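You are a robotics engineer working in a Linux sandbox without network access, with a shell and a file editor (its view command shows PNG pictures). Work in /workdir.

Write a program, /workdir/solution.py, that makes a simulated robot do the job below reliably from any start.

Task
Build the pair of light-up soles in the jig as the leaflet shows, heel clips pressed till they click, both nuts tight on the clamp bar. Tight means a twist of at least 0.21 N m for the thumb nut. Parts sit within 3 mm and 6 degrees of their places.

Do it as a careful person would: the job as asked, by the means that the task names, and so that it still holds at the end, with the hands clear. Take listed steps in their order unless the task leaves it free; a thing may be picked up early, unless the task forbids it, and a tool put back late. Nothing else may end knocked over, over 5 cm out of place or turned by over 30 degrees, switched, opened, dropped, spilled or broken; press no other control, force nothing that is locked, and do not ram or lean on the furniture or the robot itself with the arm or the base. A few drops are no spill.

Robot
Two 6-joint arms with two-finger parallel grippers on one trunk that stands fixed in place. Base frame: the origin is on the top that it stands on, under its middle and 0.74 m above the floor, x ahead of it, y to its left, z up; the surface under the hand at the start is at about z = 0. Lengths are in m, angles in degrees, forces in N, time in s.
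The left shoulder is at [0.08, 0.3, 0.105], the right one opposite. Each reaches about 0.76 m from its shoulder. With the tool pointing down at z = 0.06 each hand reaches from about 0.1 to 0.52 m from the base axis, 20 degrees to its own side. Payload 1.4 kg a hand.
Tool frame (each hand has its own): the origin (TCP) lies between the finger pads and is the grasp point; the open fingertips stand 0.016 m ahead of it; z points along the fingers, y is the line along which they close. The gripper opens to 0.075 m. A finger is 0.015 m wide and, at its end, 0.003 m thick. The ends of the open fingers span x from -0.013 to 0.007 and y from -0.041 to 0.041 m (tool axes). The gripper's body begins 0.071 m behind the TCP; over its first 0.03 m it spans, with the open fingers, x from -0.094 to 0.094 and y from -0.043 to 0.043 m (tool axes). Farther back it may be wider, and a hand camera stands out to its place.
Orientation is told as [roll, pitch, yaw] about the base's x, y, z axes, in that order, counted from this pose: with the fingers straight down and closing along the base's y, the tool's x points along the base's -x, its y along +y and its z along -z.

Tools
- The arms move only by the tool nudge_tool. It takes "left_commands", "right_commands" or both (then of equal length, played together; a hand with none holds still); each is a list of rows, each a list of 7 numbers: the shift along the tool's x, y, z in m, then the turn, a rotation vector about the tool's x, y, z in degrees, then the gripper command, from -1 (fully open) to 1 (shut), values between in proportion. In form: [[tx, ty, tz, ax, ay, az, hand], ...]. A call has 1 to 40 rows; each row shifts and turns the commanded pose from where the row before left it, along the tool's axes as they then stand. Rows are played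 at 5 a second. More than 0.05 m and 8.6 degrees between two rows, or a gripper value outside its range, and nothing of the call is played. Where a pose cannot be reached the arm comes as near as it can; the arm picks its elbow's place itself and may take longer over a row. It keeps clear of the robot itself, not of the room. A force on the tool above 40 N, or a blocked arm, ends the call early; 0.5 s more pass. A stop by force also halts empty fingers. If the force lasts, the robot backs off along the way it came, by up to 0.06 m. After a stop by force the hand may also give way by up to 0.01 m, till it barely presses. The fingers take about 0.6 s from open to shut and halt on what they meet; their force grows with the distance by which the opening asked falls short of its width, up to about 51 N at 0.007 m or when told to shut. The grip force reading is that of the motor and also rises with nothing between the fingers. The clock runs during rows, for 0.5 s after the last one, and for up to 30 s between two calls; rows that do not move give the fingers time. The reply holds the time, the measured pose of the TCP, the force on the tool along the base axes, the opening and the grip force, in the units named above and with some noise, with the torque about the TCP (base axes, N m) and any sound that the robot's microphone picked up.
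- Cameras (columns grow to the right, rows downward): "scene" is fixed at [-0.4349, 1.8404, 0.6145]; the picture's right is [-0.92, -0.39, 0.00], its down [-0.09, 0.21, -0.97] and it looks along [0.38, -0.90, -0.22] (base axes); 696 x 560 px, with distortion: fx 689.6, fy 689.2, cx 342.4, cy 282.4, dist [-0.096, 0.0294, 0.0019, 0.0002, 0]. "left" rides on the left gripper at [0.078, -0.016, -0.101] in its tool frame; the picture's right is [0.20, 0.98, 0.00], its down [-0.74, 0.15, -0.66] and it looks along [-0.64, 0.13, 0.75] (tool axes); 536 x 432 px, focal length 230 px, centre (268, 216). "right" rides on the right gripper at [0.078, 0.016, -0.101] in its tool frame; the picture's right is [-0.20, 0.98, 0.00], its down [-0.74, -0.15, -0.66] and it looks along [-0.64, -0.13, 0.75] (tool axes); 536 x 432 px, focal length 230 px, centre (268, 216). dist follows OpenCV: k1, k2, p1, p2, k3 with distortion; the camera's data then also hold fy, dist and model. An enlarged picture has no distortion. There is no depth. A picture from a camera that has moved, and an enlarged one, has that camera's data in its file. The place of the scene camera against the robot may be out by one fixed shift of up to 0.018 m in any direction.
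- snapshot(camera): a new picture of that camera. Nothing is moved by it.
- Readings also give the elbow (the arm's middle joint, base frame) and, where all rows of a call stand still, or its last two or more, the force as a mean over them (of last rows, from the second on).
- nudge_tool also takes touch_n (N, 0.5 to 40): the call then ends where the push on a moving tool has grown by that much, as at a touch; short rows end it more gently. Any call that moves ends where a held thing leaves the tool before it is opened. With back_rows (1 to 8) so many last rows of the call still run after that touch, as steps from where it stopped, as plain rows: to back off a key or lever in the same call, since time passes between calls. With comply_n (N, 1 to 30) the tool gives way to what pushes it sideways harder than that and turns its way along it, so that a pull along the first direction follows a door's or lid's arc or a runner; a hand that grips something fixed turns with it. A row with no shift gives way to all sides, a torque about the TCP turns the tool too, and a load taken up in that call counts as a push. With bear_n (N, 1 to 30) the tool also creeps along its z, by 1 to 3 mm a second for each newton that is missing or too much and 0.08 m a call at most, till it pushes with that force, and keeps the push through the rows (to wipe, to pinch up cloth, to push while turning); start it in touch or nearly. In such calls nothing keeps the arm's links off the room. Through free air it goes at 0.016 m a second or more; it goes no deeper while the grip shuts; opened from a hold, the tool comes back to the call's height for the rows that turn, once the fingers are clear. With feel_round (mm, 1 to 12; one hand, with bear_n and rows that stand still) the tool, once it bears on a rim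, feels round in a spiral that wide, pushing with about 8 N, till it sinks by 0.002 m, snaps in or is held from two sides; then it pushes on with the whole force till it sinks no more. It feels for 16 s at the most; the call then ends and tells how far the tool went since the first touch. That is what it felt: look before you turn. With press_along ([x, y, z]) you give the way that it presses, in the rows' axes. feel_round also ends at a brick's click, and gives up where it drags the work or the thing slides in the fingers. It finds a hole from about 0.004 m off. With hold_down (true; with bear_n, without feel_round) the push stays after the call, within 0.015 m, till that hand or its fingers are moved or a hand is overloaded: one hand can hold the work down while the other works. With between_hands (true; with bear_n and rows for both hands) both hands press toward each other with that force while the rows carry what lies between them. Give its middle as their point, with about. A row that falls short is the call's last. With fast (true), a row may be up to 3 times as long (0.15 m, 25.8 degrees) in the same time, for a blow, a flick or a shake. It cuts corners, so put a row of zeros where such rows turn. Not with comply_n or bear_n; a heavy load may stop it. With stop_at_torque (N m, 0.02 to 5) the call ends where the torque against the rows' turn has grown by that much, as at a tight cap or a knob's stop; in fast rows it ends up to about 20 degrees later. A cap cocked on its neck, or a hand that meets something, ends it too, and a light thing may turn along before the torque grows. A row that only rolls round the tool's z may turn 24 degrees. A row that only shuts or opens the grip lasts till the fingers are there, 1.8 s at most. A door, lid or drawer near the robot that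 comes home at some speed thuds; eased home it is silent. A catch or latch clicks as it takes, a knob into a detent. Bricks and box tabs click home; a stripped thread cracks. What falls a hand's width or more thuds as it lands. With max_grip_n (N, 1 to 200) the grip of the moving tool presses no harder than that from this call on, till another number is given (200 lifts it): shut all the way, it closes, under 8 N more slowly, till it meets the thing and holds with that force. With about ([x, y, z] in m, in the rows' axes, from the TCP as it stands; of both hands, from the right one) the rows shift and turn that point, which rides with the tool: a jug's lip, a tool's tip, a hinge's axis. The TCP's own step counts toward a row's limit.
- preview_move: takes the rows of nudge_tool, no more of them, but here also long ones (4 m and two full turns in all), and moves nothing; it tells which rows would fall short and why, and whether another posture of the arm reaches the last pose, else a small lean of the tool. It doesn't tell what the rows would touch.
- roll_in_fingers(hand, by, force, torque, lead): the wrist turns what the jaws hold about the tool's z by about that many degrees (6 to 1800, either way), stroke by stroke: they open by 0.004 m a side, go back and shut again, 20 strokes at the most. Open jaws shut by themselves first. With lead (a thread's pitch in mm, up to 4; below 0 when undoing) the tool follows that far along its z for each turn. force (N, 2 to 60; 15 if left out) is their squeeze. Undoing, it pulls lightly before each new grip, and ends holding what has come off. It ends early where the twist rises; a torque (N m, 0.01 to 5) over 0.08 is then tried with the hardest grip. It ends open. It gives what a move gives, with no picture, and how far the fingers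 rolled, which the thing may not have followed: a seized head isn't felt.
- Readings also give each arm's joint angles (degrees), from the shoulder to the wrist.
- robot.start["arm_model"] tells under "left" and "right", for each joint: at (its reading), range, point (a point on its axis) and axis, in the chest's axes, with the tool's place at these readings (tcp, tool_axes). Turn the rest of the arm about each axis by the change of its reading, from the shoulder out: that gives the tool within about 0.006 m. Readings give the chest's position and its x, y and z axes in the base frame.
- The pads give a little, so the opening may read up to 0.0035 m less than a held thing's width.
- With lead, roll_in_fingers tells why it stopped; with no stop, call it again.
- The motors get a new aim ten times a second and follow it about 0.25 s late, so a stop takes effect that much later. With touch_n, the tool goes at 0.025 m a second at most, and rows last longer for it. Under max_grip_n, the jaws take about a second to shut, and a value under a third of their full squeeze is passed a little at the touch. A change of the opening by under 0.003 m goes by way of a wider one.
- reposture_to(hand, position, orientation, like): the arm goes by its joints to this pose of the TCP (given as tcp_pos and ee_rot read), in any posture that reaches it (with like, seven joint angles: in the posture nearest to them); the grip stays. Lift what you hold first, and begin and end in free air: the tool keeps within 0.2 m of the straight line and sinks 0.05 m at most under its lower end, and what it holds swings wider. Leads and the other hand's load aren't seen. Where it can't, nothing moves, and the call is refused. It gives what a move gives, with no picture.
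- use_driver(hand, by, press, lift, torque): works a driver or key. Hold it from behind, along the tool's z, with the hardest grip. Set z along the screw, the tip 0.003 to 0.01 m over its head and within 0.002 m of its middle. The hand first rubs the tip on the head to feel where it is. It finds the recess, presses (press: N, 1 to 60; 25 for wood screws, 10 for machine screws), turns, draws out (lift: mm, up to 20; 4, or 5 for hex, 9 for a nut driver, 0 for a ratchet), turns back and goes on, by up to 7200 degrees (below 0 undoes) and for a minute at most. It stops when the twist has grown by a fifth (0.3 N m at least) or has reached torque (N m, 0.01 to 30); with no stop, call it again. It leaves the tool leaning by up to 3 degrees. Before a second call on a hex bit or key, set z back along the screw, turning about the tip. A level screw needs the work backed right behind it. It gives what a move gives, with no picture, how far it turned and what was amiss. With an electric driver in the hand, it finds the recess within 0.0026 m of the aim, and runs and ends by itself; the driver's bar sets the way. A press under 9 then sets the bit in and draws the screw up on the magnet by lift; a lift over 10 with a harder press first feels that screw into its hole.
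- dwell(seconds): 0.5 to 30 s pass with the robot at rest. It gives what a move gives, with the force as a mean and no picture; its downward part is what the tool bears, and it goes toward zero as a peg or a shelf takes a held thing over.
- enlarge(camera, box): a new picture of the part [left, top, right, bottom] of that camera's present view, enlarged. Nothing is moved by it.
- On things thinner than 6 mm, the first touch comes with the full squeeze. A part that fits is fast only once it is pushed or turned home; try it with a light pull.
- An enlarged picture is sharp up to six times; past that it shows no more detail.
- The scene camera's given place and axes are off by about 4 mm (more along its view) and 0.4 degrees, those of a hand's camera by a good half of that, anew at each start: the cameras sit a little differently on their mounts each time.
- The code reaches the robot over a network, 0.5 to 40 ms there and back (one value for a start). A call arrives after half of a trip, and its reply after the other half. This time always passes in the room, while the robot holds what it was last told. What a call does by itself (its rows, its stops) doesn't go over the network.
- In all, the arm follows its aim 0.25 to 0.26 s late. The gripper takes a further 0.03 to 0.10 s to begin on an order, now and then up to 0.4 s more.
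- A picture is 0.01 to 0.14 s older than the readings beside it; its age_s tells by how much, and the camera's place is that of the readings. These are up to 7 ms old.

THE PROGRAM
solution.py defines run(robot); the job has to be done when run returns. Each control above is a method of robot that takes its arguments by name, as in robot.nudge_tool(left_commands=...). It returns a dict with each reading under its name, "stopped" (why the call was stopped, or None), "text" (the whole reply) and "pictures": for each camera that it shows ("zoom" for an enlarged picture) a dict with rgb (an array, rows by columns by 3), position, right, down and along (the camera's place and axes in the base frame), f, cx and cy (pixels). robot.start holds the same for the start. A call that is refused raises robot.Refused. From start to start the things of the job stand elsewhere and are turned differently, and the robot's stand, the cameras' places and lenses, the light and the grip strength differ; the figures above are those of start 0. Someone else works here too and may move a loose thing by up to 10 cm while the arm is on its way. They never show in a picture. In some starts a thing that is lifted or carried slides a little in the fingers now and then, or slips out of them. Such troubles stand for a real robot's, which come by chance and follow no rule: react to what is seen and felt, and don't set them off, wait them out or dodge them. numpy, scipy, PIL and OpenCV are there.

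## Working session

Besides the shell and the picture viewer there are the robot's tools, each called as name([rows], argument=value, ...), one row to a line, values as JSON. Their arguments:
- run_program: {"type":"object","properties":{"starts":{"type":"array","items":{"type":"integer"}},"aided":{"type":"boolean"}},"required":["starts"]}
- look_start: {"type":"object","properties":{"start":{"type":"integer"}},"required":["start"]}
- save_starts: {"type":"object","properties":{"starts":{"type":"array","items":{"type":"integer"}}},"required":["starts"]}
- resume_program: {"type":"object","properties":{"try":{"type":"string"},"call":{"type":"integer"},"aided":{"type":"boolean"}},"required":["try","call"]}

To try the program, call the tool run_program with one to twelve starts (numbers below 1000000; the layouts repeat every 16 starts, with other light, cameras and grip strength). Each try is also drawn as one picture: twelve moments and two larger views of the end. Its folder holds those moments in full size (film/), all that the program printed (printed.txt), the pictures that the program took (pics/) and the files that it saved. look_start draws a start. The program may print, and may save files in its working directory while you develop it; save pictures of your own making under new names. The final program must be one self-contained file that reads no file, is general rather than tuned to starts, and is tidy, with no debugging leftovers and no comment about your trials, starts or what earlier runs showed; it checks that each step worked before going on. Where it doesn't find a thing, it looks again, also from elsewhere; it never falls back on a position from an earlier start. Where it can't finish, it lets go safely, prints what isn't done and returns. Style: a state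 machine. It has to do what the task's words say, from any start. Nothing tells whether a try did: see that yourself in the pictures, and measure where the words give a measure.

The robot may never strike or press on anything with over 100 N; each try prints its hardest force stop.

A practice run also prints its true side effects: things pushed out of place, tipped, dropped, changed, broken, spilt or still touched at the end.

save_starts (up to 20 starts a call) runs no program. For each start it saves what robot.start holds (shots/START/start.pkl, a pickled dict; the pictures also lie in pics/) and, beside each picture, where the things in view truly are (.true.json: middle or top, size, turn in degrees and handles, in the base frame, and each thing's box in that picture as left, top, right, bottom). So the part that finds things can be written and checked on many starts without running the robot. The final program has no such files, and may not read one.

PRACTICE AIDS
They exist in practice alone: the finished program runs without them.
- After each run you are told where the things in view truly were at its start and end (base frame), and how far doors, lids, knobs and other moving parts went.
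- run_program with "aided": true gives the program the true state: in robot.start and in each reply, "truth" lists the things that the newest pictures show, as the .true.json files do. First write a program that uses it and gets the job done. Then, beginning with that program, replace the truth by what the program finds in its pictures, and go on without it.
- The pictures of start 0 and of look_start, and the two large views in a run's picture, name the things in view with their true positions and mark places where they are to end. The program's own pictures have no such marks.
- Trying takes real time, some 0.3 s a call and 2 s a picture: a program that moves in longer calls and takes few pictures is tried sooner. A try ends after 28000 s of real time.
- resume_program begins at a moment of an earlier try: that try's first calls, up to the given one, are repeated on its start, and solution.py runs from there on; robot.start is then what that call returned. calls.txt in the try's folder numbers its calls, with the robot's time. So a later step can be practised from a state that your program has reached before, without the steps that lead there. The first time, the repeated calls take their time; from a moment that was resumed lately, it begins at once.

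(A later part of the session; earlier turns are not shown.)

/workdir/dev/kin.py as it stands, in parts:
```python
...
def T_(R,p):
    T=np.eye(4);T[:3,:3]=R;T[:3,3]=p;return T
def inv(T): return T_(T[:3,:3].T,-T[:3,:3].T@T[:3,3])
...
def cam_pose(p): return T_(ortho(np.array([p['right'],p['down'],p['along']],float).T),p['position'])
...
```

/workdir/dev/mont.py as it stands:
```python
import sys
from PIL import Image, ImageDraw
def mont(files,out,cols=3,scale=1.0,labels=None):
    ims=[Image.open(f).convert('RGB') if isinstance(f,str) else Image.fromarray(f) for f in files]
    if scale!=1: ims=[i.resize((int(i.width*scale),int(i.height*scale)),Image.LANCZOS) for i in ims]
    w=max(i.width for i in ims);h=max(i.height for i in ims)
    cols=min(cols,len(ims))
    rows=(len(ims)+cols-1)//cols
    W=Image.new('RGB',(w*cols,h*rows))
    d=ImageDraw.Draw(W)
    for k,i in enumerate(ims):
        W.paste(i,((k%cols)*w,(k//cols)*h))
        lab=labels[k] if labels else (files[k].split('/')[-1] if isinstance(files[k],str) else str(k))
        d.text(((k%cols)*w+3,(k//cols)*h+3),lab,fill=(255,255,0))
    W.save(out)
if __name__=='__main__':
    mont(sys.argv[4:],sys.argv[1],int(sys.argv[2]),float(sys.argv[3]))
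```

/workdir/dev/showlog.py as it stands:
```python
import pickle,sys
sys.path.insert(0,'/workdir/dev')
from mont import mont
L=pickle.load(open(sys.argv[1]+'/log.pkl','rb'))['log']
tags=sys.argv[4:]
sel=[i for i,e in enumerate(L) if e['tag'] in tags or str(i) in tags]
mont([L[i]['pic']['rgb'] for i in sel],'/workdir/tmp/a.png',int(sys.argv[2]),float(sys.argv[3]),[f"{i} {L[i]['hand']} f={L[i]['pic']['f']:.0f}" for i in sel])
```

run_program(starts=[4,1,16], aided=true)

```text
start 4: the program ran to its end; ended at 214 s after 238 calls; force stops 0; side effects: none; picture: runs/005_start4/film.png
truly, at the start (base frame, m): lilac outsole middle [0.255, -0.354, 0.006], turned -86.0 degrees; white midsole middle [0.245, 0.157, 0.012], turned -93.0 degrees; light module middle [0.449, 0.162, 0.006], turned -165.0 degrees; arch shank middle [0.429, 0.112, 0.006], turned -89.0 degrees; gel pad middle [0.441, 0.044, 0.006], turned 60.0 degrees; pink insole middle [0.213, 0.27, 0.02], turned -84.0 degrees; lilac outsole middle [0.255, 0.054, 0.006], turned -93.0 degrees; white midsole middle [0.262, -0.458, 0.012], turned -84.0 degrees; light module middle [0.491, -0.431, 0.006], turned -22.0 degrees; arch shank middle [0.428, -0.344, 0.006], turned -88.0 degrees; gel pad middle [0.412, -0.659, 0.006], turned 107.0 degrees; pink insole middle [0.278, -0.56, 0.02], turned -86.0 degrees; clamp bar middle [0.45, -0.161, 0.006], turned -87.0 degrees; heel clip middle [0.506, 0.319, 0.01], turned 121.0 degrees; thumb nut middle [0.521, 0.238, 0.008], turned -100.0 degrees; heel clip middle [0.476, -0.558, 0.01], turned -63.0 degrees
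truly, at the end (base frame, m): lilac outsole middle [0.255, -0.354, 0.006], turned -86.0 degrees; white midsole middle [0.245, 0.157, 0.012], turned -93.0 degrees; light module middle [0.449, 0.162, 0.006], turned -165.0 degrees; arch shank middle [0.429, 0.112, 0.006], turned -89.0 degrees; gel pad middle [0.441, 0.044, 0.006], turned 60.0 degrees; pink insole middle [0.213, 0.27, 0.02], turned -84.0 degrees; lilac outsole middle [0.255, 0.054, 0.006], turned -93.0 degrees; white midsole middle [0.262, -0.458, 0.012], turned -84.0 degrees; light module middle [0.491, -0.431, 0.006], turned -22.0 degrees; arch shank middle [0.428, -0.344, 0.006], turned -88.0 degrees; gel pad middle [0.412, -0.659, 0.006], turned 107.0 degrees; pink insole middle [0.278, -0.56, 0.02], turned -86.0 degrees; clamp bar middle [0.45, -0.161, 0.006], turned -87.0 degrees; heel clip middle [0.506, 0.319, 0.01], turned 121.0 degrees; thumb nut middle [0.521, 0.238, 0.008], turned -100.0 degrees; heel clip middle [0.476, -0.558, 0.01], turned -63.0 degrees
.7 -0.1 -0.1 -0.   0.2] [-0.6 -1.2 -0.5 -0.1 -0.   0.2] [ 1.3  1.3  0.1 -0.2 -0.1 -0.3]
right [ 14.  -1.  99.  79.  71. -24.] [-2.2 -1.9 -1.7 -0.4  0.4 -0.1] [ 1.3 -0.3  1.1  0.2 -0.3 -0.1] [ 0.9  0.8  0.5  0.1 -0.3  0.2]
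right [ -8.  -2. 111.  80.  72.  14.] [-0.2  0.8  0.   0.1 -0.3  0.4] [-0.9 -0.3 -0.4 -0.1  0.4 -0.1] [ 0.4  0.6 -0.6 -0.1 -0.  -0.2]
right [ -3.  -3. 103.  77.  70. -87.] [-1.  -0.6 -2.4 -0.2  0.5 -0.2] [ 0.6 -0.3  1.2 -0.1 -0.1  0.2] [ 1.2 -0.3 -0.1 -0.1 -0.3  0.2]
right [ 23. -31. 126.  72.  74. -66.] [ 2.1  2.4 -0.   0.4 -0.1  0. ] [-1.   0.2 -0.8 -0.1 -0.1  0.1] [-1.5 -0.2 -0.8 -0.2  0.1  0.1]
right [ 68. -10. 117.  54. 108.  16.] [-1.1 -1.9  0.  -0.   0.3  0.3] [ 0.1 -0.5 -0.3  0.  -0.2 -0.2] [ 0.4  0.8  0.6 -0.  -0.1 -0.2]
right [20.  4. 97. 80. 81. 31.] [-0.9 -1.  -1.1 -0.2 -0.4  0.3] [-1.   0.1  0.6 -0.1  0.2 -0.2] [ 1.   0.4  0.5  0.1 -0.  -0. ]
right [ 45.  -7. 113.  60.  99.  43.] [-0.2  0.  -2.8  0.2  0.2  0.2] [-1.2 -0.7 -2.3 -0.3  0.1 -0.1] [ 1.1  0.1  3.3  0.1 -0.1 -0.3]
right [ 57.   2.  95.  80. 100. -53.] [-1.3 -0.4 -1.6 -0.   0.2 -0.2] [-0.1 -0.7 -1.4 -0.2  0.2 -0.1] [ 0.1  0.9  0.6  0.1 -0.2  0.1]
right [34. 18. 86. 75. 88. 45.] [-1.6 -2.3 -0.7 -0.3  0.2  0.1] [ 1.1  0.3  0.3 -0.1 -0.2 -0.2] [ 0.4  1.2  0.5  0.1 -0.1 -0.1]
right [  58.   13.   94.   78.  105. -107.] [ 0.5  1.1 -2.3  0.1  0.2 -0.1] [-0.4 -0.4 -1.6 -0.1  0.2 -0.2] [ 0.4 -0.2  0.8  0.  -0.1  0.1]
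right [ 67.   8. 100.  76. 112. -58.] [ 0.  -0.1 -1.  -0.1  0.2  0.2] [-0.9 -0.9 -0.9 -0.1 -0.2 -0.3] [ 0.4  0.1  0.6  0.  -0.1 -0. ]
right [ 20.  -6. 101.  72.  86. -83.] [ 2.  -2.9  0.1 -0.2 -0.3 -0.2] [-0.3 -0.2 -1.1 -0.1 -0.1  0.3] [-1.7  0.4 -0.4 -0.1  0.4  0.2]
right [ 18.  -6. 111.  79.  80.  29.] [-0.3 -1.7 -0.6 -0.2 -0.4  0.2] [-0.6 -0.7 -0.7 -0.1  0.1 -0.1] [-0.4  0.1  0.4 -0.1  0.1 -0.2]
right [ 32.  -7. 108.  60.  84.   9.] [-2.1 -0.9 -2.2  0.1  0.5 -0.2] [ 0.4  0.5 -0.2  0.1 -0.4  0.3] [ 0.7 -0.2  0.8 -0.2  0.   0. ]
right [  9.  -7. 105.  75.  72.  -1.] [-1.   0.4 -0.2 -0.2  0.2 -0.4] [-0.2  0.1  0.2  0.1 -0.2  0.5] [ 0.4  0.1 -0.1  0.1 -0.3  0.2]
right [ 63.   1. 100.  74. 108. -58.] [-1.  -1.2 -2.6  0.1  0.3 -0.1] [ 0.2  0.3  0.5  0.1 -0.   0. ] [ 0.5  0.1  0.5 -0.  -0.1  0. ]
right [  69.    2.  109.   80.  106. -101.] [ 0.8  0.8  0.2  0.3 -0.5 -0.2] [ 0.2 -0.9 -0.5 -0.3  0.2  0.1] [-0.8 -0.6 -0.2 -0.2  0.3  0.1]
right [ 28. -15. 109.  77.  88.  23.] [-0.5 -0.8 -1.4 -0.4  0.4  0.3] [ 0.8 -0.2  0.5  0.2 -0.6 -0.2] [-0.3 -0.1  0.  -0.   0.1 -0.1]

start 1: the program ran to its end; ended at 211 s after 234 calls; force stops 0; side effects: none; picture: runs/005_start1/film.png
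truly, at the start (base frame, m): lilac outsole middle [0.255, 0.046, 0.006], turned -86.0 degrees; white midsole middle [0.266, 0.561, 0.012], turned -86.0 degrees; light module middle [0.504, 0.498, 0.006], turned 60.0 degrees; arch shank middle [0.405, 0.551, 0.006], turned -102.0 degrees; gel pad middle [0.494, 0.755, 0.006], turned 21.0 degrees; pink insole middle [0.333, 0.658, 0.02], turned -87.0 degrees; lilac outsole middle [0.255, 0.454, 0.006], turned -93.0 degrees; white midsole middle [0.211, -0.061, 0.012], turned -99.0 degrees; light module middle [0.381, 0.077, 0.006], turned -158.0 degrees; arch shank middle [0.401, 0.005, 0.006], turned -85.0 degrees; gel pad middle [0.42, 0.135, 0.006], turned -165.0 degrees; pink insole middle [0.191, -0.189, 0.02], turned -70.0 degrees; clamp bar middle [0.479, 0.09, 0.006], turned 92.0 degrees; heel clip middle [0.547, 0.659, 0.01], turned -70.0 degrees; thumb nut middle [0.426, 0.412, 0.008], turned -33.0 degrees; heel clip middle [0.346, -0.25, 0.01], turned 1.0 degrees
truly, at the end (base frame, m): lilac outsole middle [0.255, 0.046, 0.006], turned -86.0 degrees; white midsole middle [0.266, 0.561, 0.012], turned -86.0 degrees; light module middle [0.504, 0.498, 0.006], turned 60.0 degrees; gel pad middle [0.494, 0.755, 0.006], turned 21.0 degrees; pink insole middle [0.333, 0.658, 0.02], turned -87.0 degrees; lilac outsole middle [0.255, 0.454, 0.006], turned -93.0 degrees; white midsole middle [0.211, -0.061, 0.012], turned -99.0 degrees; light module middle [0.381, 0.077, 0.006], turned -158.0 degrees; arch shank middle [0.401, 0.005, 0.006], turned -85.0 degrees; gel pad middle [0.42, 0.135, 0.006], turned -165.0 degrees; pink insole middle [0.191, -0.189, 0.02], turned -70.0 degrees; clamp bar middle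 [0.479, 0.09, 0.006], turned 92.0 degrees; heel clip middle [0.547, 0.659, 0.01], turned -70.0 degrees; thumb nut middle [0.426, 0.412, 0.008], turned -33.0 degrees; heel clip middle [0.346, -0.25, 0.01], turned 1.0 degrees; thumb nut middle [0.394, -0.06, 0.008], turned 41.0 degrees
 76.  76. -33.] [-0.5  1.2 -0.2  0.3 -0.   0.5] [-0.   0.4 -0.9  0.1  0.2 -0.2] [ 0.5 -0.   0.1 -0.   0.1 -0.2]
left [ 17.   8.  96.  79.  88. -84.] [-0.7  0.8 -0.  -0.2  0.   0.3] [-0.1 -0.5 -0.  -0.2  0.   0.1] [ 0.4 -0.6 -0.   0.4 -0.  -0.2]
left [17.  5. 90. 82. 87. 62.] [-0.   0.7 -2.2  0.1  0.2 -0.3] [-0.   0.5  0.5  0.1  0.   0.2] [-0.   0.2  0.5  0.  -0.   0.2]
left [ 17.   6.  96.  79.  79. -34.] [ 0.7 -0.   1.   0.  -0.3 -0.1] [-0.2  1.  -0.4  0.1  0.   0. ] [ 0.1  0.5 -0.5  0.1 -0.1  0. ]
left [  4. -38. 131.  67.  86.  92.] [ 0.2 -0.1  0.5  0.  -0.1 -0.3] [-0.2 -0.  -0.  -0.1 -0.1 -0.1] [-0.2 -0.  -0.  -0.1 -0.1 -0.1]
left [ 40.   4.  99.  81.  90. -24.] [-0.5  1.5 -0.2 -0.2 -0.1  0.4] [ 0.  -0.6 -0.5  0.3 -0.1 -0.4] [-0.1  0.2  0.3  0.   0.3 -0.2]
left [ 37. -37. 135.  61. 105. -69.] [ 0.3  0.6 -0.3  0.   0.   0.3] [ 0.4  0.1 -0.   0.   0.  -0.2] [ 0.4  0.1 -0.   0.   0.  -0.2]
left [ 26.  -0. 107.  76.  97.  31.] [-0.4  0.7 -0.6  0.1 -0.1 -0.2] [ 0.3  0.6  0.   0.1 -0.1 -0.2] [-0.7 -0.1  0.  -0.   0.3  0.1]
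left [ 23. -19. 110.  72.  97.  -0.] [-0.1 -0.2  0.3  0.   0.2  0.1] [ 0.2 -0.1  0.4 -0.1 -0.4 -0.4] [-0.1  0.1 -0.6  0.1 -0.   0. ]
left [ 16.  -7. 103.  81.  94.  47.] [-0.7  0.9 -0.1  0.2  0.1 -0.2] [ 0.3 -0.1  0.4  0.1 -0.2  0.1] [-0.2 -0.6 -0.1 -0.1  0.1 -0. ]
left [  3.  -3. 109.  71.  91.  78.] [ 0.4  0.8  1.6  0.1 -0.1 -0.3] [-0.4  0.6 -0.4 -0.   0.1  0. ] [-0.7 -0.3 -0.3 -0.   0.1  0.1]
left [ 22. -30. 119.  79. 110.  74.] [ 1.5 -0.8  0.9 -0.1 -0.3 -0.1] [-1.5 -0.1 -0.9  0.1  0.1  0.1] [-0.6  1.2 -0.8  0.1  0.3  0.1]
left [ -2.  -9. 110.  68.  85.  28.] [-0.9 -0.4 -0.2  0.2  0.   0. ] [ 0.1  0.5  0.2 -0.3 -0.1  0.2] [ 0.6  0.1 -0.   0.1  0.3 -0.2]
left [-16. -11. 115.  68.  83.  69.] [-0.3  0.2 -0.1  0.1  0.2 -0.4] [ 0.1  0.2 -0.2 -0.1  0.  -0. ] [ 0.1  0.2 -0.2 -0.1  0.  -0. ]
left [ 16.   7.  88.  81. 100.  65.] [-0.6  0.1  0.4 -0.2 -0.1 -0. ] [-0.4  0.1  0.4 -0.3 -0.2 -0.1] [-0.2  0.5 -1.   0.7  0.2 -0.1]
left [  4.  16.  91.  81.  98. -13.] [ 0.4  0.4  1.1  0.  -0.3  0. ] [ 0.2 -0.1 -0.1  0.2  0.2  0. ] [ 0.2 -0.1 -0.1  0.1  0.2  0.1]
left [ 51. -18. 117.  80. 113.  21.] [ 0.4 -0.3  0.4 -0.4  0.3 -0.2] [ 0.   0.4  0.1 -0.1 -0.1 -0.1] [-0.2  0.1 -1.1  0.4 -0.1  0.4]
left [ -7.   2. 103.  78.  78.  72.] [-0.9  0.6  0.4  0.2  0.2 -0.3] [ 0.7  0.1  0.2  0.  -0.2  0. ] [ 0.7  0.1  0.2  0.  -0.2  0. ]
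left [ -2.  -6. 107.  76.  78.  79.] [ 0.9  0.1 -0.6 -0.  -0.2 -0.2] [-0.6  0.2 -0.5  0.1  0.4  0.3] [ 0.1  0.1  0.1  0.1 -0.1 -0.1]

start 16: the program ran to its end; ended at 218 s after 234 calls; force stops 1, the hardest at 40 N; side effects: none; picture: runs/005_start16/film.png
truly, at the start (base frame, m): lilac outsole middle [0.305, -0.354, 0.006], turned -86.0 degrees; white midsole middle [0.184, 0.166, 0.012], turned -92.0 degrees; light module middle [0.473, 0.02, 0.006], turned -175.0 degrees; arch shank middle [0.345, 0.146, 0.006], turned -118.0 degrees; gel pad middle [0.519, 0.146, 0.006], turned 153.0 degrees; pink insole middle [0.256, 0.271, 0.02], turned -98.0 degrees; lilac outsole middle [0.305, 0.054, 0.006], turned -93.0 degrees; white midsole middle [0.244, -0.461, 0.012], turned -93.0 degrees; light module middle [0.423, -0.654, 0.006], turned 19.0 degrees; arch shank middle [0.455, -0.421, 0.006], turned -66.0 degrees; gel pad middle [0.478, -0.483, 0.006], turned 105.0 degrees; pink insole middle [0.289, -0.556, 0.02], turned -90.0 degrees; clamp bar middle [0.476, -0.164, 0.006], turned -88.0 degrees; heel clip middle [0.617, 0.19, 0.01], turned -173.0 degrees; thumb nut middle [0.395, 0.238, 0.008], turned -64.0 degrees; heel clip middle [0.376, -0.463, 0.01], turned 93.0 degrees
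truly, at the end (base frame, m): lilac outsole middle [0.305, -0.354, 0.006], turned -86.0 degrees; white midsole middle [0.184, 0.166, 0.012], turned -92.0 degrees; light module middle [0.473, 0.02, 0.006], turned -175.0 degrees; arch shank middle [0.345, 0.146, 0.006], turned -118.0 degrees; gel pad middle [0.519, 0.146, 0.006], turned 153.0 degrees; pink insole middle [0.256, 0.271, 0.02], turned -98.0 degrees; lilac outsole middle [0.305, 0.054, 0.006], turned -93.0 degrees; white midsole middle [0.244, -0.461, 0.012], turned -93.0 degrees; light module middle [0.423, -0.654, 0.006], turned 19.0 degrees; arch shank middle [0.455, -0.421, 0.006], turned -66.0 degrees; gel pad middle [0.478, -0.483, 0.006], turned 105.0 degrees; pink insole middle [0.289, -0.556, 0.02], turned -90.0 degrees; clamp bar middle [0.476, -0.164, 0.006], turned -88.0 degrees; thumb nut middle [0.395, 0.238, 0.008], turned -64.0 degrees; heel clip middle [0.376, -0.463, 0.01], turned 93.0 degrees; thumb nut middle [0.474, -0.34, 0.008], turned -61.0 degrees
5.] [-0.7  0.8 -0.3  0.1 -0.   0.4] [-0.6 -0.1 -0.2  0.1  0.1  0.1] [ 0.5 -0.4 -0.8 -0.1 -0.  -0.4]
right [ -2.   7.  92.  78.  70. -86.] [-1.1 -2.4 -0.5 -0.2  0.3 -0.1] [ 0.5  0.1  0.9 -0.1  0.   0. ] [ 1.   0.7  0.5 -0.1 -0.1  0.2]
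right [ 17. -20. 120.  69.  73. -72.] [ 1.5 -1.1  1.6  0.4  0.   0.1] [-1.3 -0.2 -0.5 -0.1  0.2  0.2] [-0.2  0.2 -0.4 -0.2 -0.2 -0.4]
right [ 58.  -6. 114.  50. 104.   6.] [-2.5 -0.8 -0.3 -0.1 -0.   0. ] [-0.2  0.3 -1.  -0.2 -0.   0.1] [ 1.   0.3 -0.4  0.1  0.1  0. ]
right [  22.  -16.  111.   82.   84. -107.] [ 0.1  1.  -2.  -0.2  0.5 -0.2] [ 0.6 -0.7  0.2  0.1 -0.2  0.2] [-0.2 -0.3  0.3  0.  -0.2  0.1]
right [ -1.  -4. 109.  81.  81.  15.] [-0.8  0.6  0.1 -0.2  0.1  0.4] [-0.1 -0.5 -0.1 -0.1 -0.  -0. ] [-0.1 -0.5 -0.1 -0.1 -0.  -0. ]
right [17. 15. 84. 82. 81. 28.] [-1.3 -1.  -0.1 -0.1  0.2  0.1] [ 1.1 -0.4 -0.8  0.2 -0.3  0.1] [ 0.2 -0.4  0.3 -0.1  0.   0.1]
right [ 38.   1. 105.  59.  97.  36.] [ 1.2  0.   0.8 -0.   0.1 -0. ] [-0.7 -0.9 -0.7 -0.   0.3  0.1] [-0.2  0.7 -0.6 -0.1 -0.3  0.3]
right [ 50.   8.  88.  79. 100. -61.] [ 2.  -1.4  0.9  0.   0.1 -0.5] [ 0.3 -0.2 -0.4 -0.   0.2  0. ] [-0.5  0.8 -0.5 -0.   0.2  0.2]
right [  60.  -25.  124.   81.   98. -109.] [ 1.4  0.5  0.6  0.1 -0.  -0.1] [ 0.   0.1  0.2  0.1 -0.   0.1] [ 0.2 -0.3 -0.1 -0.  -0.  -0. ]
right [30. 29. 71. 80. 88. 41.] [-1.6 -2.1  2.5 -0.3  0.1  0.3] [ 1.4  0.8  0.   0.1 -0.1  0. ] [ 1.6  0.6 -0.9  0.2 -0.1  0. ]
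right [ 58.  12.  95.  73. 113. -67.] [ 0.2 -0.1 -0.8 -0.1  0.1 -0. ] [ 0.5 -1.  -0.7 -0.1  0.2 -0.2] [0.3 0.1 1.  0.1 0.1 0.1]
right [ 15.   4. 101.  79.  80.  26.] [ 1.6 -0.1 -0.2 -0.3 -0.1  0.2] [ 0.9 -0.3 -0.9 -0.2  0.2  0. ] [-1.3  0.6  0.2  0.4  0.   0. ]
right [27.  3. 99. 60. 82.  5.] [ 0.3 -0.7 -0.6 -0.1  0.4 -0.4] [ 0.5 -0.4  0.1 -0.1  0.1 -0. ] [ 0.3  0.5  0.6  0.1 -0.3  0.3]
right [ 7.  4. 94. 75. 72. -2.] [-2.1 -0.5 -2.4 -0.5  0.  -0.1] [-0.1  0.6  2.  -0.  -0.2 -0.1] [ 1.1 -0.3  0.6  0.1 -0.1  0.3]
right [ 55.   6.  94.  71. 107. -67.] [-0.3 -1.5 -1.2  0.2  0.3 -0.2] [ 0.5  0.4  0.7 -0.  -0.1  0. ] [ 0.6  1.2  0.4  0.  -0.2  0.1]
right [  60.    6.  105.   77.  107. -111.] [ 2.3 -1.6 -0.5 -0.1 -0.1 -0.1] [-0.8 -0.2 -0.6 -0.2 -0.1  0.2] [-1.3  0.4  0.5  0.1  0.1  0.1]
right [ 22.  -5. 101.  76.  87.  18.] [-0.3 -1.3 -0.8 -0.5 -0.   0.2] [-0.3 -0.3 -0.4  0.2  0.2 -0.1] [ 0.2 -0.  -0.2  0.2 -0.1 -0. ]
right [ 37. -16. 121.  58.  94.   4.] [ 0.2 -2.   1.4  0.   0.2 -0.3] [-0.3  0.5  0.6 -0.1 -0.3  0.3] [ 0.1  0.5 -0.7  0.1 -0.2 -0.1]
```

```bash
cd /workdir; ls runs; cat runs/005_start4/printed.txt
```

```text
002_start1
003_start4
004_start4
005_start1
005_start16
005_start4
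left [ 71.  26.  68.  68.  81. -86.] [-0.9  0.2  2.2  0.1 -0.1  0.3] [ 0.1 -0.2 -2.3 -0.   0.1 -0.1] [ 0.5 -1.2  1.3 -0.1  0.  -0.1]
left [ 72.  37.  53.  73.  85. -29.] [-0.2  0.6  2.   0.  -0.  -0.1] [ 0.9 -0.6  0.9 -0.2 -0.1 -0.1] [ 0.8  1.5 -4.3  0.3  0.1  0.4]
left [ 74.   7. 102.  58.  91. -99.] [ 0.7  1.8 -1.1 -0.1  0.3  0.2] [-2.1  1.   0.2  0.2 -0.2 -0.3] [ 0.5 -0.9  1.2 -0.2 -0.   0. ]
left [ 48.   1. 109.  43.  79.  42.] [-0.3 -0.2 -2.2  0.5  0.1 -0.2] [-0.7 -0.2 -0.2 -0.1 -0.2  0. ] [-0.2  0.3  0.3 -0.2  0.1  0.1]
left [ 59.   7.  90.  60.  77. -73.] [-1.2  0.  -0.6  0.1  0.   0. ] [-0.3  0.9  0.2  0.1 -0.1  0.1] [ 1.  -0.2  0.6 -0.1 -0.   0.2]
left [74. 23. 73. 61. 95. 51.] [-0.6 -0.5  0.  -0.2 -0.1 -0. ] [-0.1 -0.2 -1.3  0.3  0.1 -0. ] [ 0.5  0.3 -0.6  0.4  0.1  0. ]
left [ 58.  40.  47.  72.  88. -38.] [ 0.8  0.3  2.2 -0.  -0.3  0.4] [-0.3 -1.1 -0.9  0.2  0.1 -0.1] [-0.1  0.1 -4.2  0.1  0.3 -0.4]
left [ 64.  -0. 106.  57.  80. -90.] [ 1.5 -3.1 -2.6  0.5  0.1  0.3] [ 0.1  1.5  0.7 -0.2 -0.2  0.2] [-0.8  1.5  0.4 -0.  -0.2 -0.1]
left [ 63.  11.  95.  46.  95. -24.] [-2.   0.2  0.3  0.2  0.3 -0.3] [ 0.7 -0.4  0.8 -0.1 -0.1 -0. ] [ 0.1  0.1 -0.6 -0.1 -0.1 -0. ]
left [ 59.  39.  43.  79.  87. -82.] [-0.   0.5  0.4 -0.1 -0.1  0.2] [-0.7 -0.4  0.9  0.2  0.1 -0.3] [ 0.5  0.3 -2.8  0.3  0.2  0.2]
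left [ 77. -24. 130.  43. 109.  78.] [-1.1 -0.5  0.   0.1  0.1 -0.1] [0.7 0.  0.  0.1 0.  0. ] [ 0.  -0.3  0.2  0.  -0.  -0. ]
left [ 77.  45.  50.  77. 109. -67.] [ 1.   0.3  1.5 -0.2 -0.1  0.1] [-0.  -0.5  0.5 -0.2 -0.1 -0. ] [ 0.3 -0.4  0.1  0.3  0.   0.1]
right [ 61. -13. 109.  65. 108.  78.] [-2.9  1.1  1.6 -0.1  0.1  0.3] [ 0.5 -0.9  0.5  0.1 -0.1 -0.2] [ 0.8 -0.1  0.3  0.1 -0.2 -0.1]
right [ 23. -16. 120.  61.  97.  38.] [ 0.1 -1.3  0.3 -0.4 -0.3 -0.3] [-1.  -0.1  0.3  0.4  0.1  0.2] [-0.2  0.3 -0.4 -0.1  0.4  0.2]
right [24. 13. 92. 81. 97. 23.] [ 0.  -0.5  0.3 -0.2  0.1 -0.4] [ 0.8  0.4  0.1  0.1 -0.1  0.3] [ 0.7  0.3 -0.   0.  -0.1  0.2]
right [ 52.   9.  90.  79. 106.  82.] [-0.1  0.6 -1.  -0.   0.2 -0.1] [-0.1  0.2  0.1  0.2 -0.1  0.1] [ 0.  -1.  -0.4 -0.2  0.2 -0.1]
right [ 32.   2. 103.  80.  89. -35.] [ 0.8 -0.   0.2 -0.  -0.4  0. ] [-1.2 -1.   0.2 -0.3  0.2  0.1] [-0.5  0.1 -0.5  0.3  0.3 -0. ]
right [24.  2. 99. 77. 85. 15.] [-1.4 -0.7 -0.6 -0.4  0.2  0.3] [-0.5 -0.3  0.4 -0.   0.1 -0. ] [ 0.1 -0.4  0.3 -0.   0.1 -0. ]
right [ 72. -11. 114.  66. 101. -99.] [ 0.3  0.2 -0.4  0.1  0.  -0.4] [-0.4  0.9 -0.4 -0.   0.   0.2] [ 0.3 -0.2 -0.1 -0.   0.   0.2]
right [ 14.   2. 107.  81.  78.  12.] [-0.8 -1.7 -0.1 -0.1 -0.   0.2] [-0.6 -1.2 -0.5 -0.1 -0.   0.2] [ 1.3  1.3  0.1 -0.2 -0.1 -0.3]
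right [ 14.  -1.  99.  79.  71. -24.] [-2.2 -1.9 -1.7 -0.4  0.4 -0.1] [ 1.3 -0.3  1.1  0.2 -0.3 -0.1] [ 0.9  0.8  0.5  0.1 -0.3  0.2]
right [ -8.  -2. 111.  80.  72.  14.] [-0.2  0.8  0.   0.1 -0.3  0.4] [-0.9 -0.3 -0.4 -0.1  0.4 -0.1] [ 0.4  0.6 -0.6 -0.1 -0.  -0.2]
right [ -3.  -3. 103.  77.  70. -87.] [-1.  -0.6 -2.4 -0.2  0.5 -0.2] [ 0.6 -0.3  1.2 -0.1 -0.1  0.2] [ 1.2 -0.3 -0.1 -0.1 -0.3  0.2]
right [ 23. -31. 126.  72.  74. -66.] [ 2.1  2.4 -0.   0.4 -0.1  0. ] [-1.   0.2 -0.8 -0.1 -0.1  0.1] [-1.5 -0.2 -0.8 -0.2  0.1  0.1]
right [ 68. -10. 117.  54. 108.  16.] [-1.1 -1.9  0.  -0.   0.3  0.3] [ 0.1 -0.5 -0.3  0.  -0.2 -0.2] [ 0.4  0.8  0.6 -0.  -0.1 -0.2]
right [20.  4. 97. 80. 81. 31.] [-0.9 -1.  -1.1 -0.2 -0.4  0.3] [-1.   0.1  0.6 -0.1  0.2 -0.2] [ 1.   0.4  0.5  0.1 -0.  -0. ]
right [ 45.  -7. 113.  60.  99.  43.] [-0.2  0.  -2.8  0.2  0.2  0.2] [-1.2 -0.7 -2.3 -0.3  0.1 -0.1] [ 1.1  0.1  3.3  0.1 -0.1 -0.3]
right [ 57.   2.  95.  80. 100. -53.] [-1.3 -0.4 -1.6 -0.   0.2 -0.2] [-0.1 -0.7 -1.4 -0.2  0.2 -0.1] [ 0.1  0.9  0.6  0.1 -0.2  0.1]
right [34. 18. 86. 75. 88. 45.] [-1.6 -2.3 -0.7 -0.3  0.2  0.1] [ 1.1  0.3  0.3 -0.1 -0.2 -0.2] [ 0.4  1.2  0.5  0.1 -0.1 -0.1]
right [  58.   13.   94.   78.  105. -107.] [ 0.5  1.1 -2.3  0.1  0.2 -0.1] [-0.4 -0.4 -1.6 -0.1  0.2 -0.2] [ 0.4 -0.2  0.8  0.  -0.1  0.1]
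right [ 67.   8. 100.  76. 112. -58.] [ 0.  -0.1 -1.  -0.1  0.2  0.2] [-0.9 -0.9 -0.9 -0.1 -0.2 -0.3] [ 0.4  0.1  0.6  0.  -0.1 -0. ]
right [ 20.  -6. 101.  72.  86. -83.] [ 2.  -2.9  0.1 -0.2 -0.3 -0.2] [-0.3 -0.2 -1.1 -0.1 -0.1  0.3] [-1.7  0.4 -0.4 -0.1  0.4  0.2]
right [ 18.  -6. 111.  79.  80.  29.] [-0.3 -1.7 -0.6 -0.2 -0.4  0.2] [-0.6 -0.7 -0.7 -0.1  0.1 -0.1] [-0.4  0.1  0.4 -0.1  0.1 -0.2]
right [ 32.  -7. 108.  60.  84.   9.] [-2.1 -0.9 -2.2  0.1  0.5 -0.2] [ 0.4  0.5 -0.2  0.1 -0.4  0.3] [ 0.7 -0.2  0.8 -0.2  0.   0. ]
right [  9.  -7. 105.  75.  72.  -1.] [-1.   0.4 -0.2 -0.2  0.2 -0.4] [-0.2  0.1  0.2  0.1 -0.2  0.5] [ 0.4  0.1 -0.1  0.1 -0.3  0.2]
right [ 63.   1. 100.  74. 108. -58.] [-1.  -1.2 -2.6  0.1  0.3 -0.1] [ 0.2  0.3  0.5  0.1 -0.   0. ] [ 0.5  0.1  0.5 -0.  -0.1  0. ]
right [  69.    2.  109.   80.  106. -101.] [ 0.8  0.8  0.2  0.3 -0.5 -0.2] [ 0.2 -0.9 -0.5 -0.3  0.2  0.1] [-0.8 -0.6 -0.2 -0.2  0.3  0.1]
right [ 28. -15. 109.  77.  88.  23.] [-0.5 -0.8 -1.4 -0.4  0.4  0.3] [ 0.8 -0.2  0.5  0.2 -0.6 -0.2] [-0.3 -0.1  0.  -0.   0.1 -0.1]
```

```bash
cd /workdir; grep -n -B2 -A3 STOP runs/005_start16/printed.txt | cut -c1-400; python3 - <<'E'
import pickle
L=pickle.load(open('/workdir/runs/005_start4/log.pkl','rb'))['log']
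print([(i,e['tag']) for i,e in enumerate(L) if e['tag']!='jig'])
E
python3 dev/showlog.py runs/005_start4 4 0.95 0 5 22 23 24 25 26 27 30 31 32 33
```

```text
[(12, 'fing'), (13, 'fingz'), (14, 'fing'), (15, 'fingz'), (16, 'fing'), (17, 'fingz'), (18, 'fing'), (19, 'fingz'), (20, 'fing'), (21, 'fingz'), (25, 'jigz'), (26, 'jigz'), (27, 'jigz'), (31, 'jigz'), (32, 'jigz'), (33, 'jigz'), (37, 'jigz'), (38, 'jigz'), (39, 'jigz'), (43, 'jigz'), (44, 'jigz'), (45, 'jigz'), (49, 'jigz'), (50, 'jigz'), (51, 'jigz'), (55, 'jigz'), (56, 'jigz'), (57, 'jigz'), (61, 'jigz'), (62, 'jigz'), (63, 'jigz'), (67, 'jigz'), (68, 'jigz'), (69, 'jigz'), (72, 'fing'), (73, 'fingz'), (74, 'fing'), (75, 'fingz'), (76, 'fing'), (77, 'fingz'), (78, 'fing'), (79, 'fingz'), (80, 'fing'), (81, 'fingz'), (82, 'light module wide'), (83, 'light module'), (84, 'light module wide'), (85, 'light module'), (86, 'light module wide'), (87, 'light module'), (88, 'light module wide'), (89, 'light module'), (90, 'light module wide'), (91, 'light module'), (92, 'light module wide'), (93, 'light module')]
```

View /workdir/tmp/a.png

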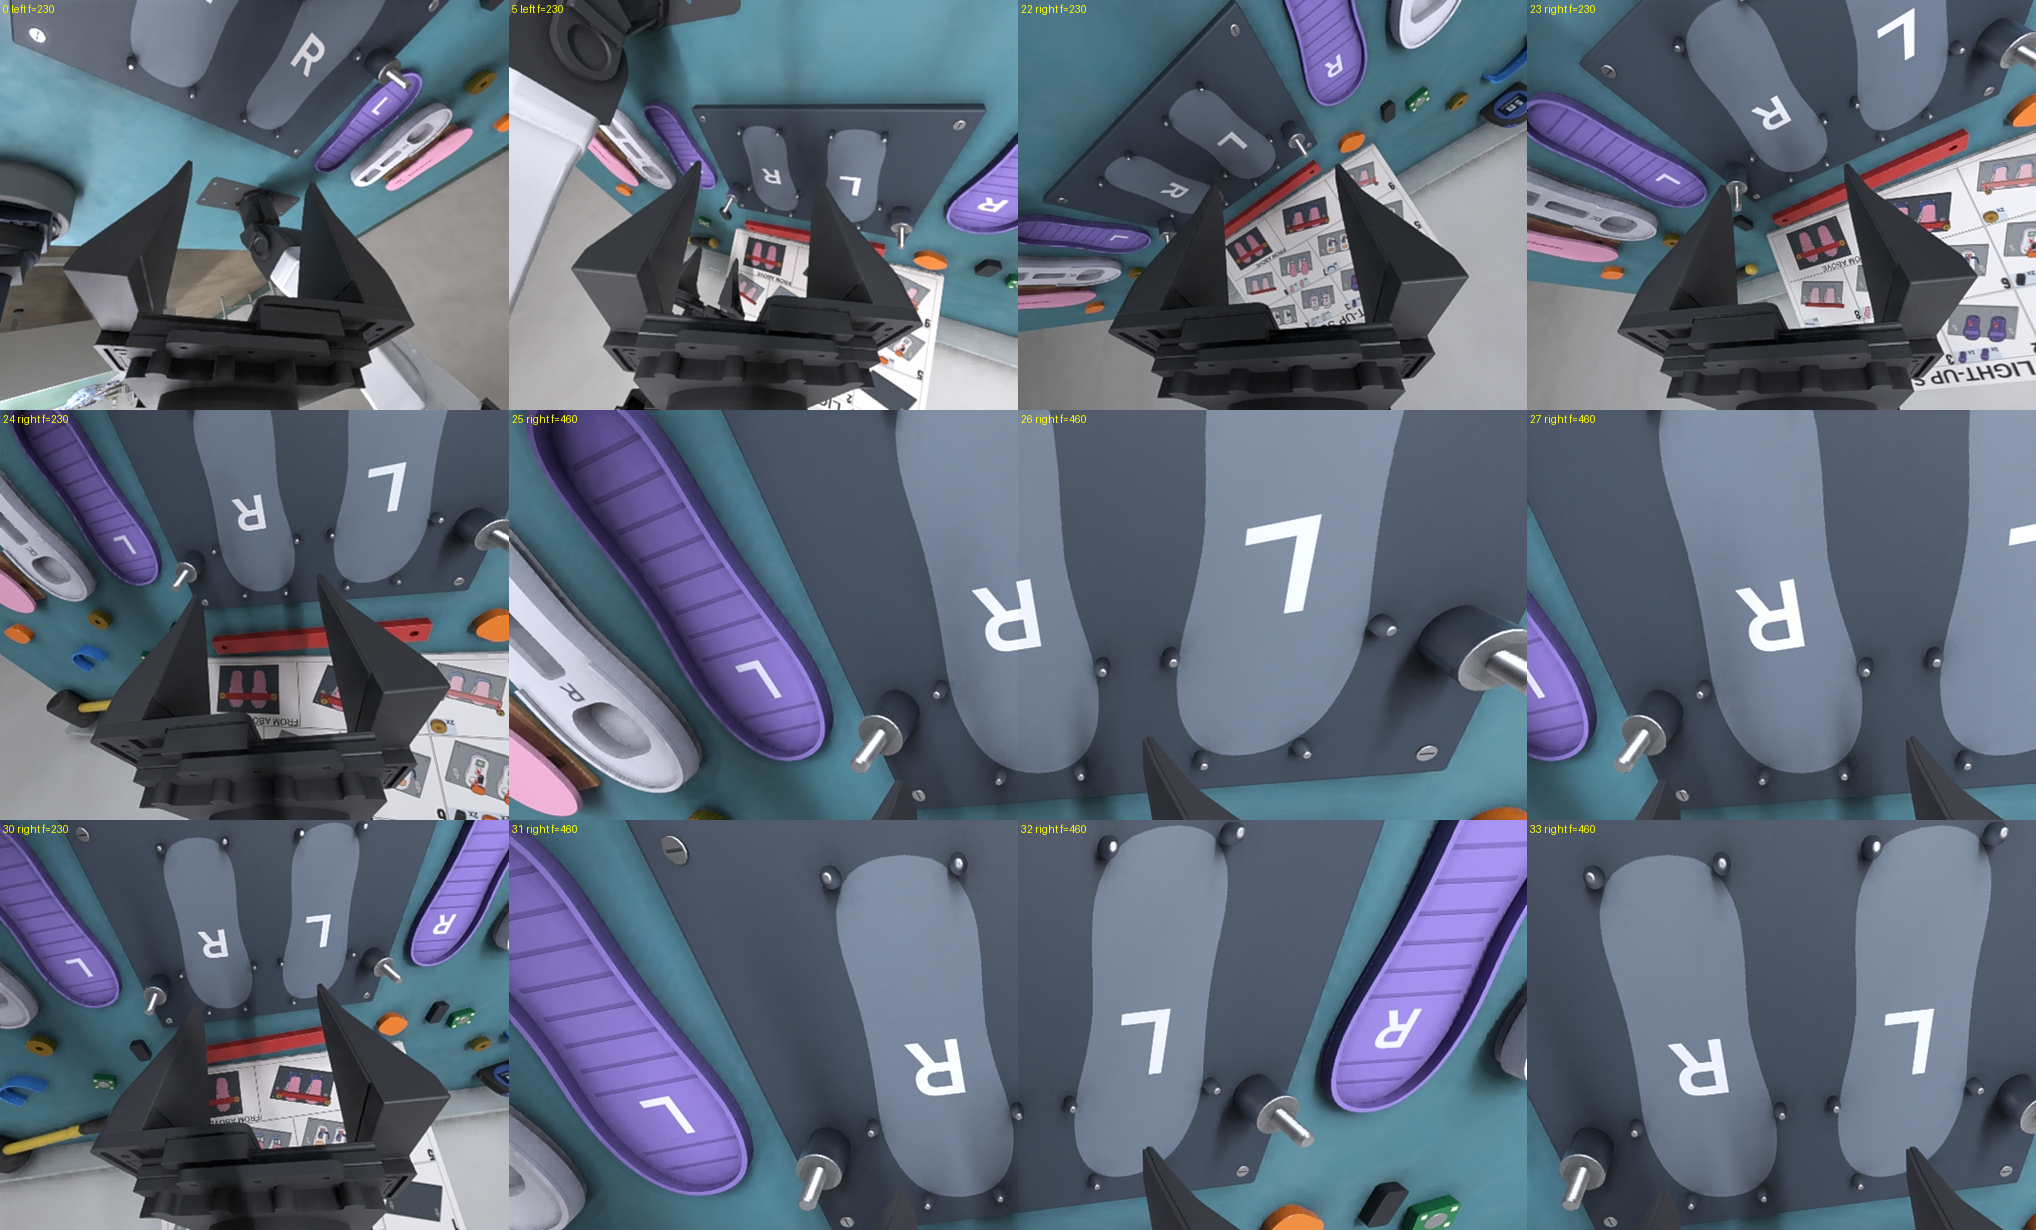

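```bash
cd /workdir; tail -22 runs/005_start16/calls.txt | cut -c1-150 | head -30; python3 - <<'E'
import pickle,sys
sys.path.insert(0,'/workdir/dev')
L=pickle.load(open('/workdir/runs/005_start16/log.pkl','rb'))['log']
for i,e in enumerate(L):
    if e['read']['stopped']: print(i,e['read']['stopped'])
print([(e['tag'],e['hand'],e['read'][e['hand']+'_tcp_pos']) for e in L[-12:]])
E
cat > dev/rect.py <<'E'
import numpy as np,cv2
from kin import *
def rectify(pic,T,z,x0,x1,y0,y1,res):
    """T: camera pose in the frame; picture has x up, y left"""
    xs=np.arange(x1,x0,-res);ys=np.arange(y1,y0,-res)
    X,Y=np.meshgrid(xs,ys,indexing='ij')
    C=(np.stack([X,Y,np.full_like(X,z)],-1)-T[:3,3])@T[:3,:3]
    C[C[...,2]<1e-3]=[1,1,1e-3]
    u=pic['f']*C[...,0]/C[...,2]+pic['cx']-.5;v=pic['f']*C[...,1]/C[...,2]+pic['cy']-.5
    return cv2.remap(pic['rgb'],u.astype('f4'),v.astype('f4'),cv2.INTER_CUBIC)
def grid(im,x0,x1,y0,y1,res,step=0.02):
    im=im.copy();ov=im.copy()
    for x in np.arange(np.ceil(x0/step)*step,x1,step):
        r=int(round((x1-x)/res));cv2.line(ov,(0,r),(im.shape[1],r),(255,255,0),1);cv2.putText(im,'%.0f'%(x*1000),(2,r-2),0,.35,(255,255,0));cv2.putText(ov,'%.0f'%(x*1000),(2,r-2),0,.35,(255,255,0))
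    for y in np.arange(np.ceil(y0/step)*step,y1,step):
        c=int(round((y1-y)/res));cv2.line(ov,(c,0),(c,im.shape[0]),(255,255,0),1);cv2.putText(im,'%.0f'%(y*1000),(c+2,22),0,.35,(255,255,0));cv2.putText(ov,'%.0f'%(y*1000),(c+2,22),0,.35,(255,255,0))
    return cv2.addWeighted(im,.75,ov,.25,0)
E
python3 - <<'E'
import pickle,sys
sys.path.insert(0,'/workdir/dev')
from rect import *;from mont import mont
L=pickle.load(open('/workdir/runs/005_start4/log.pkl','rb'))['log']
B=(-.14,.14,-.18,.18,0.0005)
TJ=T_(np.eye(3),[.255,-.15,0])
mont([grid(rectify(L[i]['pic'],inv(TJ)@cam_pose(L[i]['pic']),.01,*B),*B) for i in(5,30,22,36,42,48)],'/workdir/tmp/a.png',3,.95)
E
```

```text
213 200.1 s enlarge
214 201.4 s nudge_tool
215 204.3 s reposture_to
216 205.3 s dwell
217 205.3 s snapshot
218 205.3 s enlarge
219 207.5 s reposture_to
220 208.5 s dwell
221 208.5 s snapshot
222 208.5 s enlarge
223 210.8 s reposture_to
224 211.8 s dwell
225 211.8 s snapshot
226 211.8 s enlarge
227 213.8 s reposture_to
228 214.8 s dwell
229 214.8 s snapshot
230 214.8 s enlarge
231 216.5 s reposture_to
232 217.5 s dwell
233 217.5 s snapshot
234 217.5 s enlarge
[('fing', 'right', [0.0995, -0.5807, 0.0973]), ('fingz', 'right', [0.0995, -0.5807, 0.0973]), ('light module wide', 'right', [0.4224, 0.0318, 0.1027]), ('light module', 'right', [0.4224, 0.0318, 0.1027]), ('light module wide', 'right', [0.48, -0.0075, 0.1001]), ('light module', 'right', [0.48, -0.0075, 0.1001]), ('light module wide', 'right', [0.55, -0.1753, 0.0891]), ('light module', 'right', [0.55, -0.1753, 0.0891]), ('light module wide', 'right', [0.4283, -0.6576, 0.1029]), ('light module', 'right', [0.4283, -0.6576, 0.1029]), ('light module wide', 'right', [0.3816, -0.6514, 0.0926]), ('light module', 'right', [0.3816, -0.6514, 0.0926])]
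```

View /workdir/tmp/a.png

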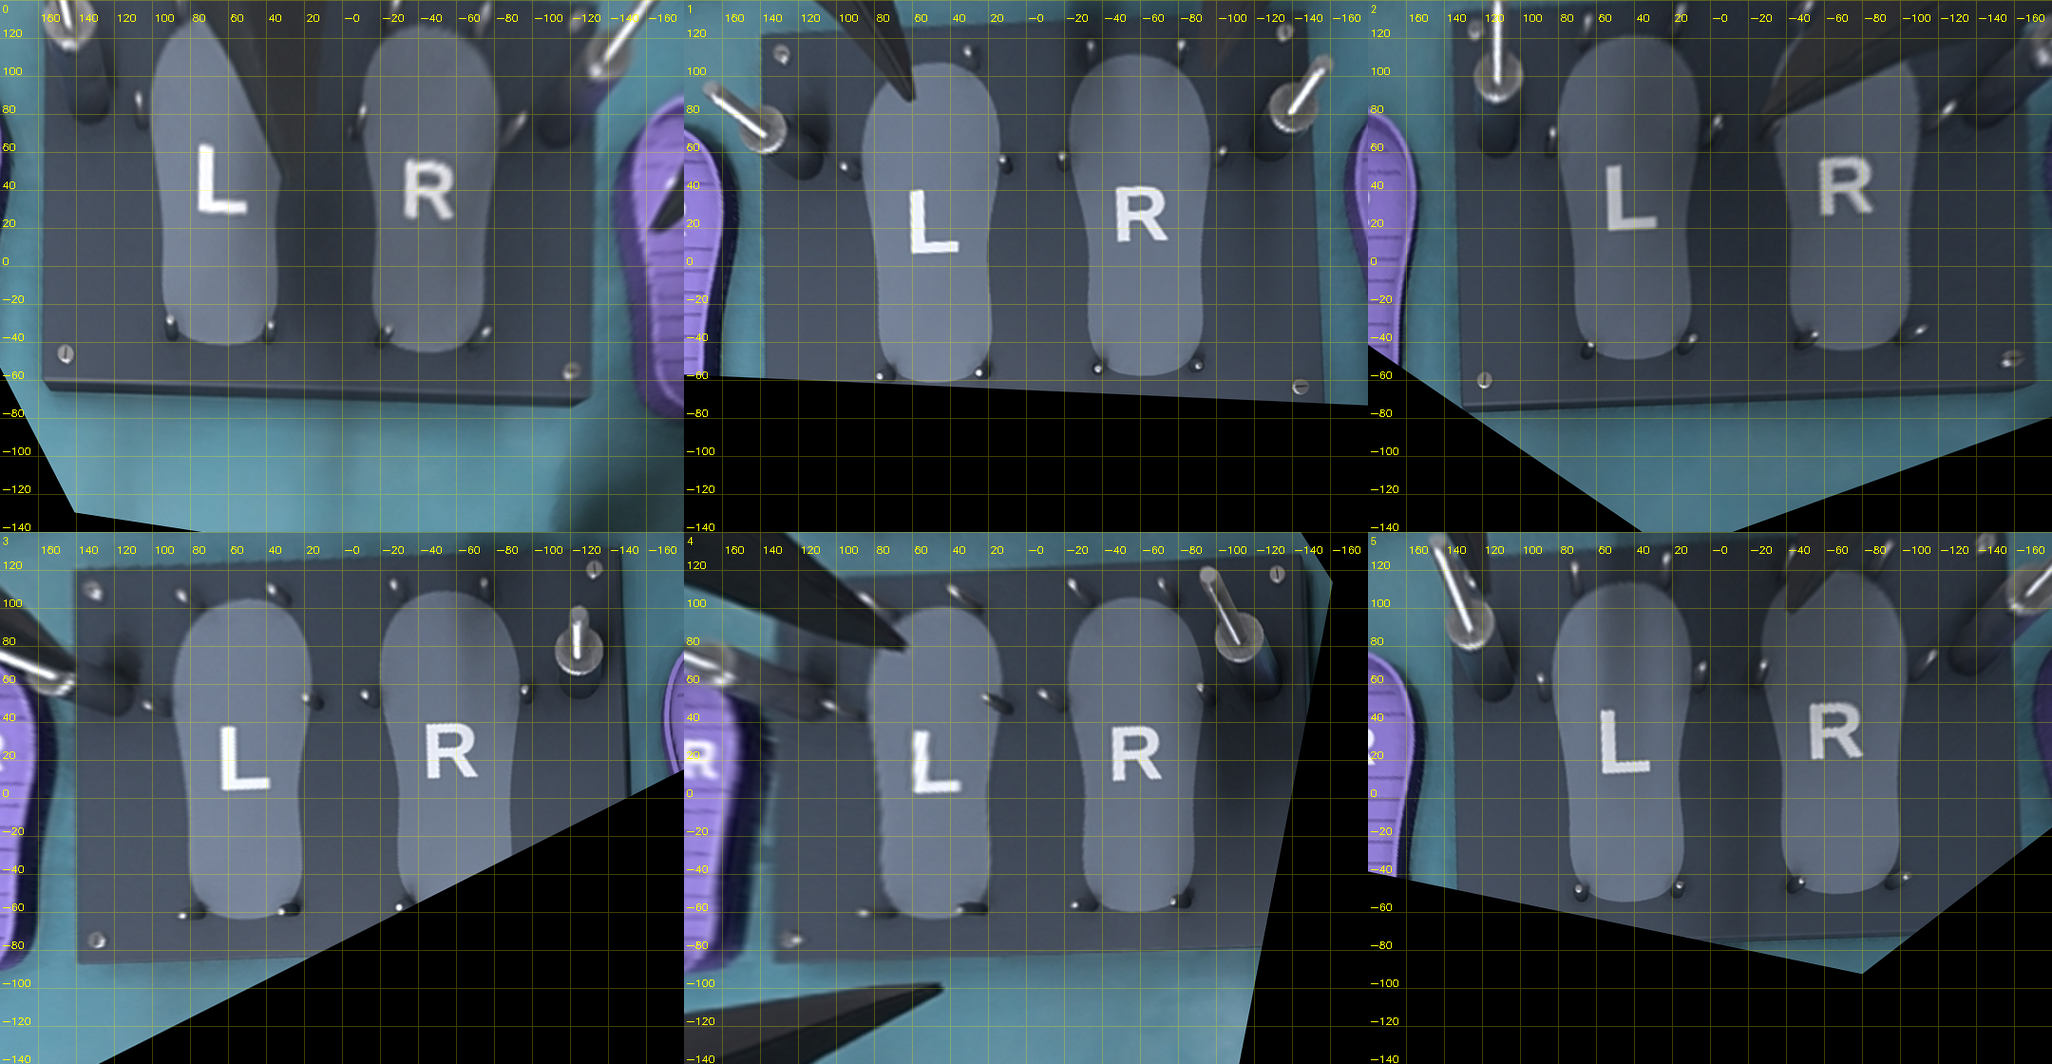

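save_starts(starts=[16,17,18,19,20,21,22,23,24,25,26,27,28,29,30,31,32,33,34,35])

```text
shots/16: start.pkl, pics/000_scene.true.json, pics/000_right.true.json, pics/000_left.true.json
shots/17: start.pkl, pics/000_scene.true.json, pics/000_right.true.json, pics/000_left.true.json
shots/18: start.pkl, pics/000_scene.true.json, pics/000_right.true.json, pics/000_left.true.json
shots/19: start.pkl, pics/000_scene.true.json, pics/000_right.true.json, pics/000_left.true.json
shots/20: start.pkl, pics/000_scene.true.json, pics/000_right.true.json, pics/000_left.true.json
shots/21: start.pkl, pics/000_scene.true.json, pics/000_right.true.json, pics/000_left.true.json
shots/22: start.pkl, pics/000_scene.true.json, pics/000_right.true.json, pics/000_left.true.json
shots/23: start.pkl, pics/000_scene.true.json, pics/000_right.true.json, pics/000_left.true.json
shots/24: start.pkl, pics/000_scene.true.json, pics/000_right.true.json, pics/000_left.true.json
shots/25: start.pkl, pics/000_scene.true.json, pics/000_right.true.json, pics/000_left.true.json
shots/26: start.pkl, pics/000_scene.true.json, pics/000_right.true.json, pics/000_left.true.json
shots/27: start.pkl, pics/000_scene.true.json, pics/000_right.true.json, pics/000_left.true.json
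shots/28: start.pkl, pics/000_scene.true.json, pics/000_right.true.json, pics/000_left.true.json
shots/29: start.pkl, pics/000_scene.true.json, pics/000_right.true.json, pics/000_left.true.json
shots/30: start.pkl, pics/000_scene.true.json, pics/000_right.true.json, pics/000_left.true.json
shots/31: start.pkl, pics/000_scene.true.json, pics/000_right.true.json, pics/000_left.true.json
shots/32: start.pkl, pics/000_scene.true.json, pics/000_right.true.json, pics/000_left.true.json
shots/33: start.pkl, pics/000_scene.true.json, pics/000_right.true.json, pics/000_left.true.json
shots/34: start.pkl, pics/000_scene.true.json, pics/000_right.true.json, pics/000_left.true.json
shots/35: start.pkl, pics/000_scene.true.json, pics/000_right.true.json, pics/000_left.true.json
```

```bash
cd /workdir; python3 - <<'E'
import sys;sys.path.insert(0,'dev')
from mont import mont
import numpy as np
from PIL import Image
fs=[];lb=[]
for s in (0,3,4,7,8,9,12,13,14,15,16,19,20,23,24,25,28,29,30,31,32,35):
    fs.append(np.array(Image.open(f'shots/{s}/pics/000_right.png').convert('RGB'))[:300]);lb.append(f'{s}r')
for s in (2,6,11,18,22,27,34,1):
    fs.append(np.array(Image.open(f'shots/{s}/pics/000_left.png').convert('RGB'))[:300]);lb.append(f'{s}l')
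mont(fs,'tmp/a.png',5,.75,lb)
E
```

```text
(no output)
```

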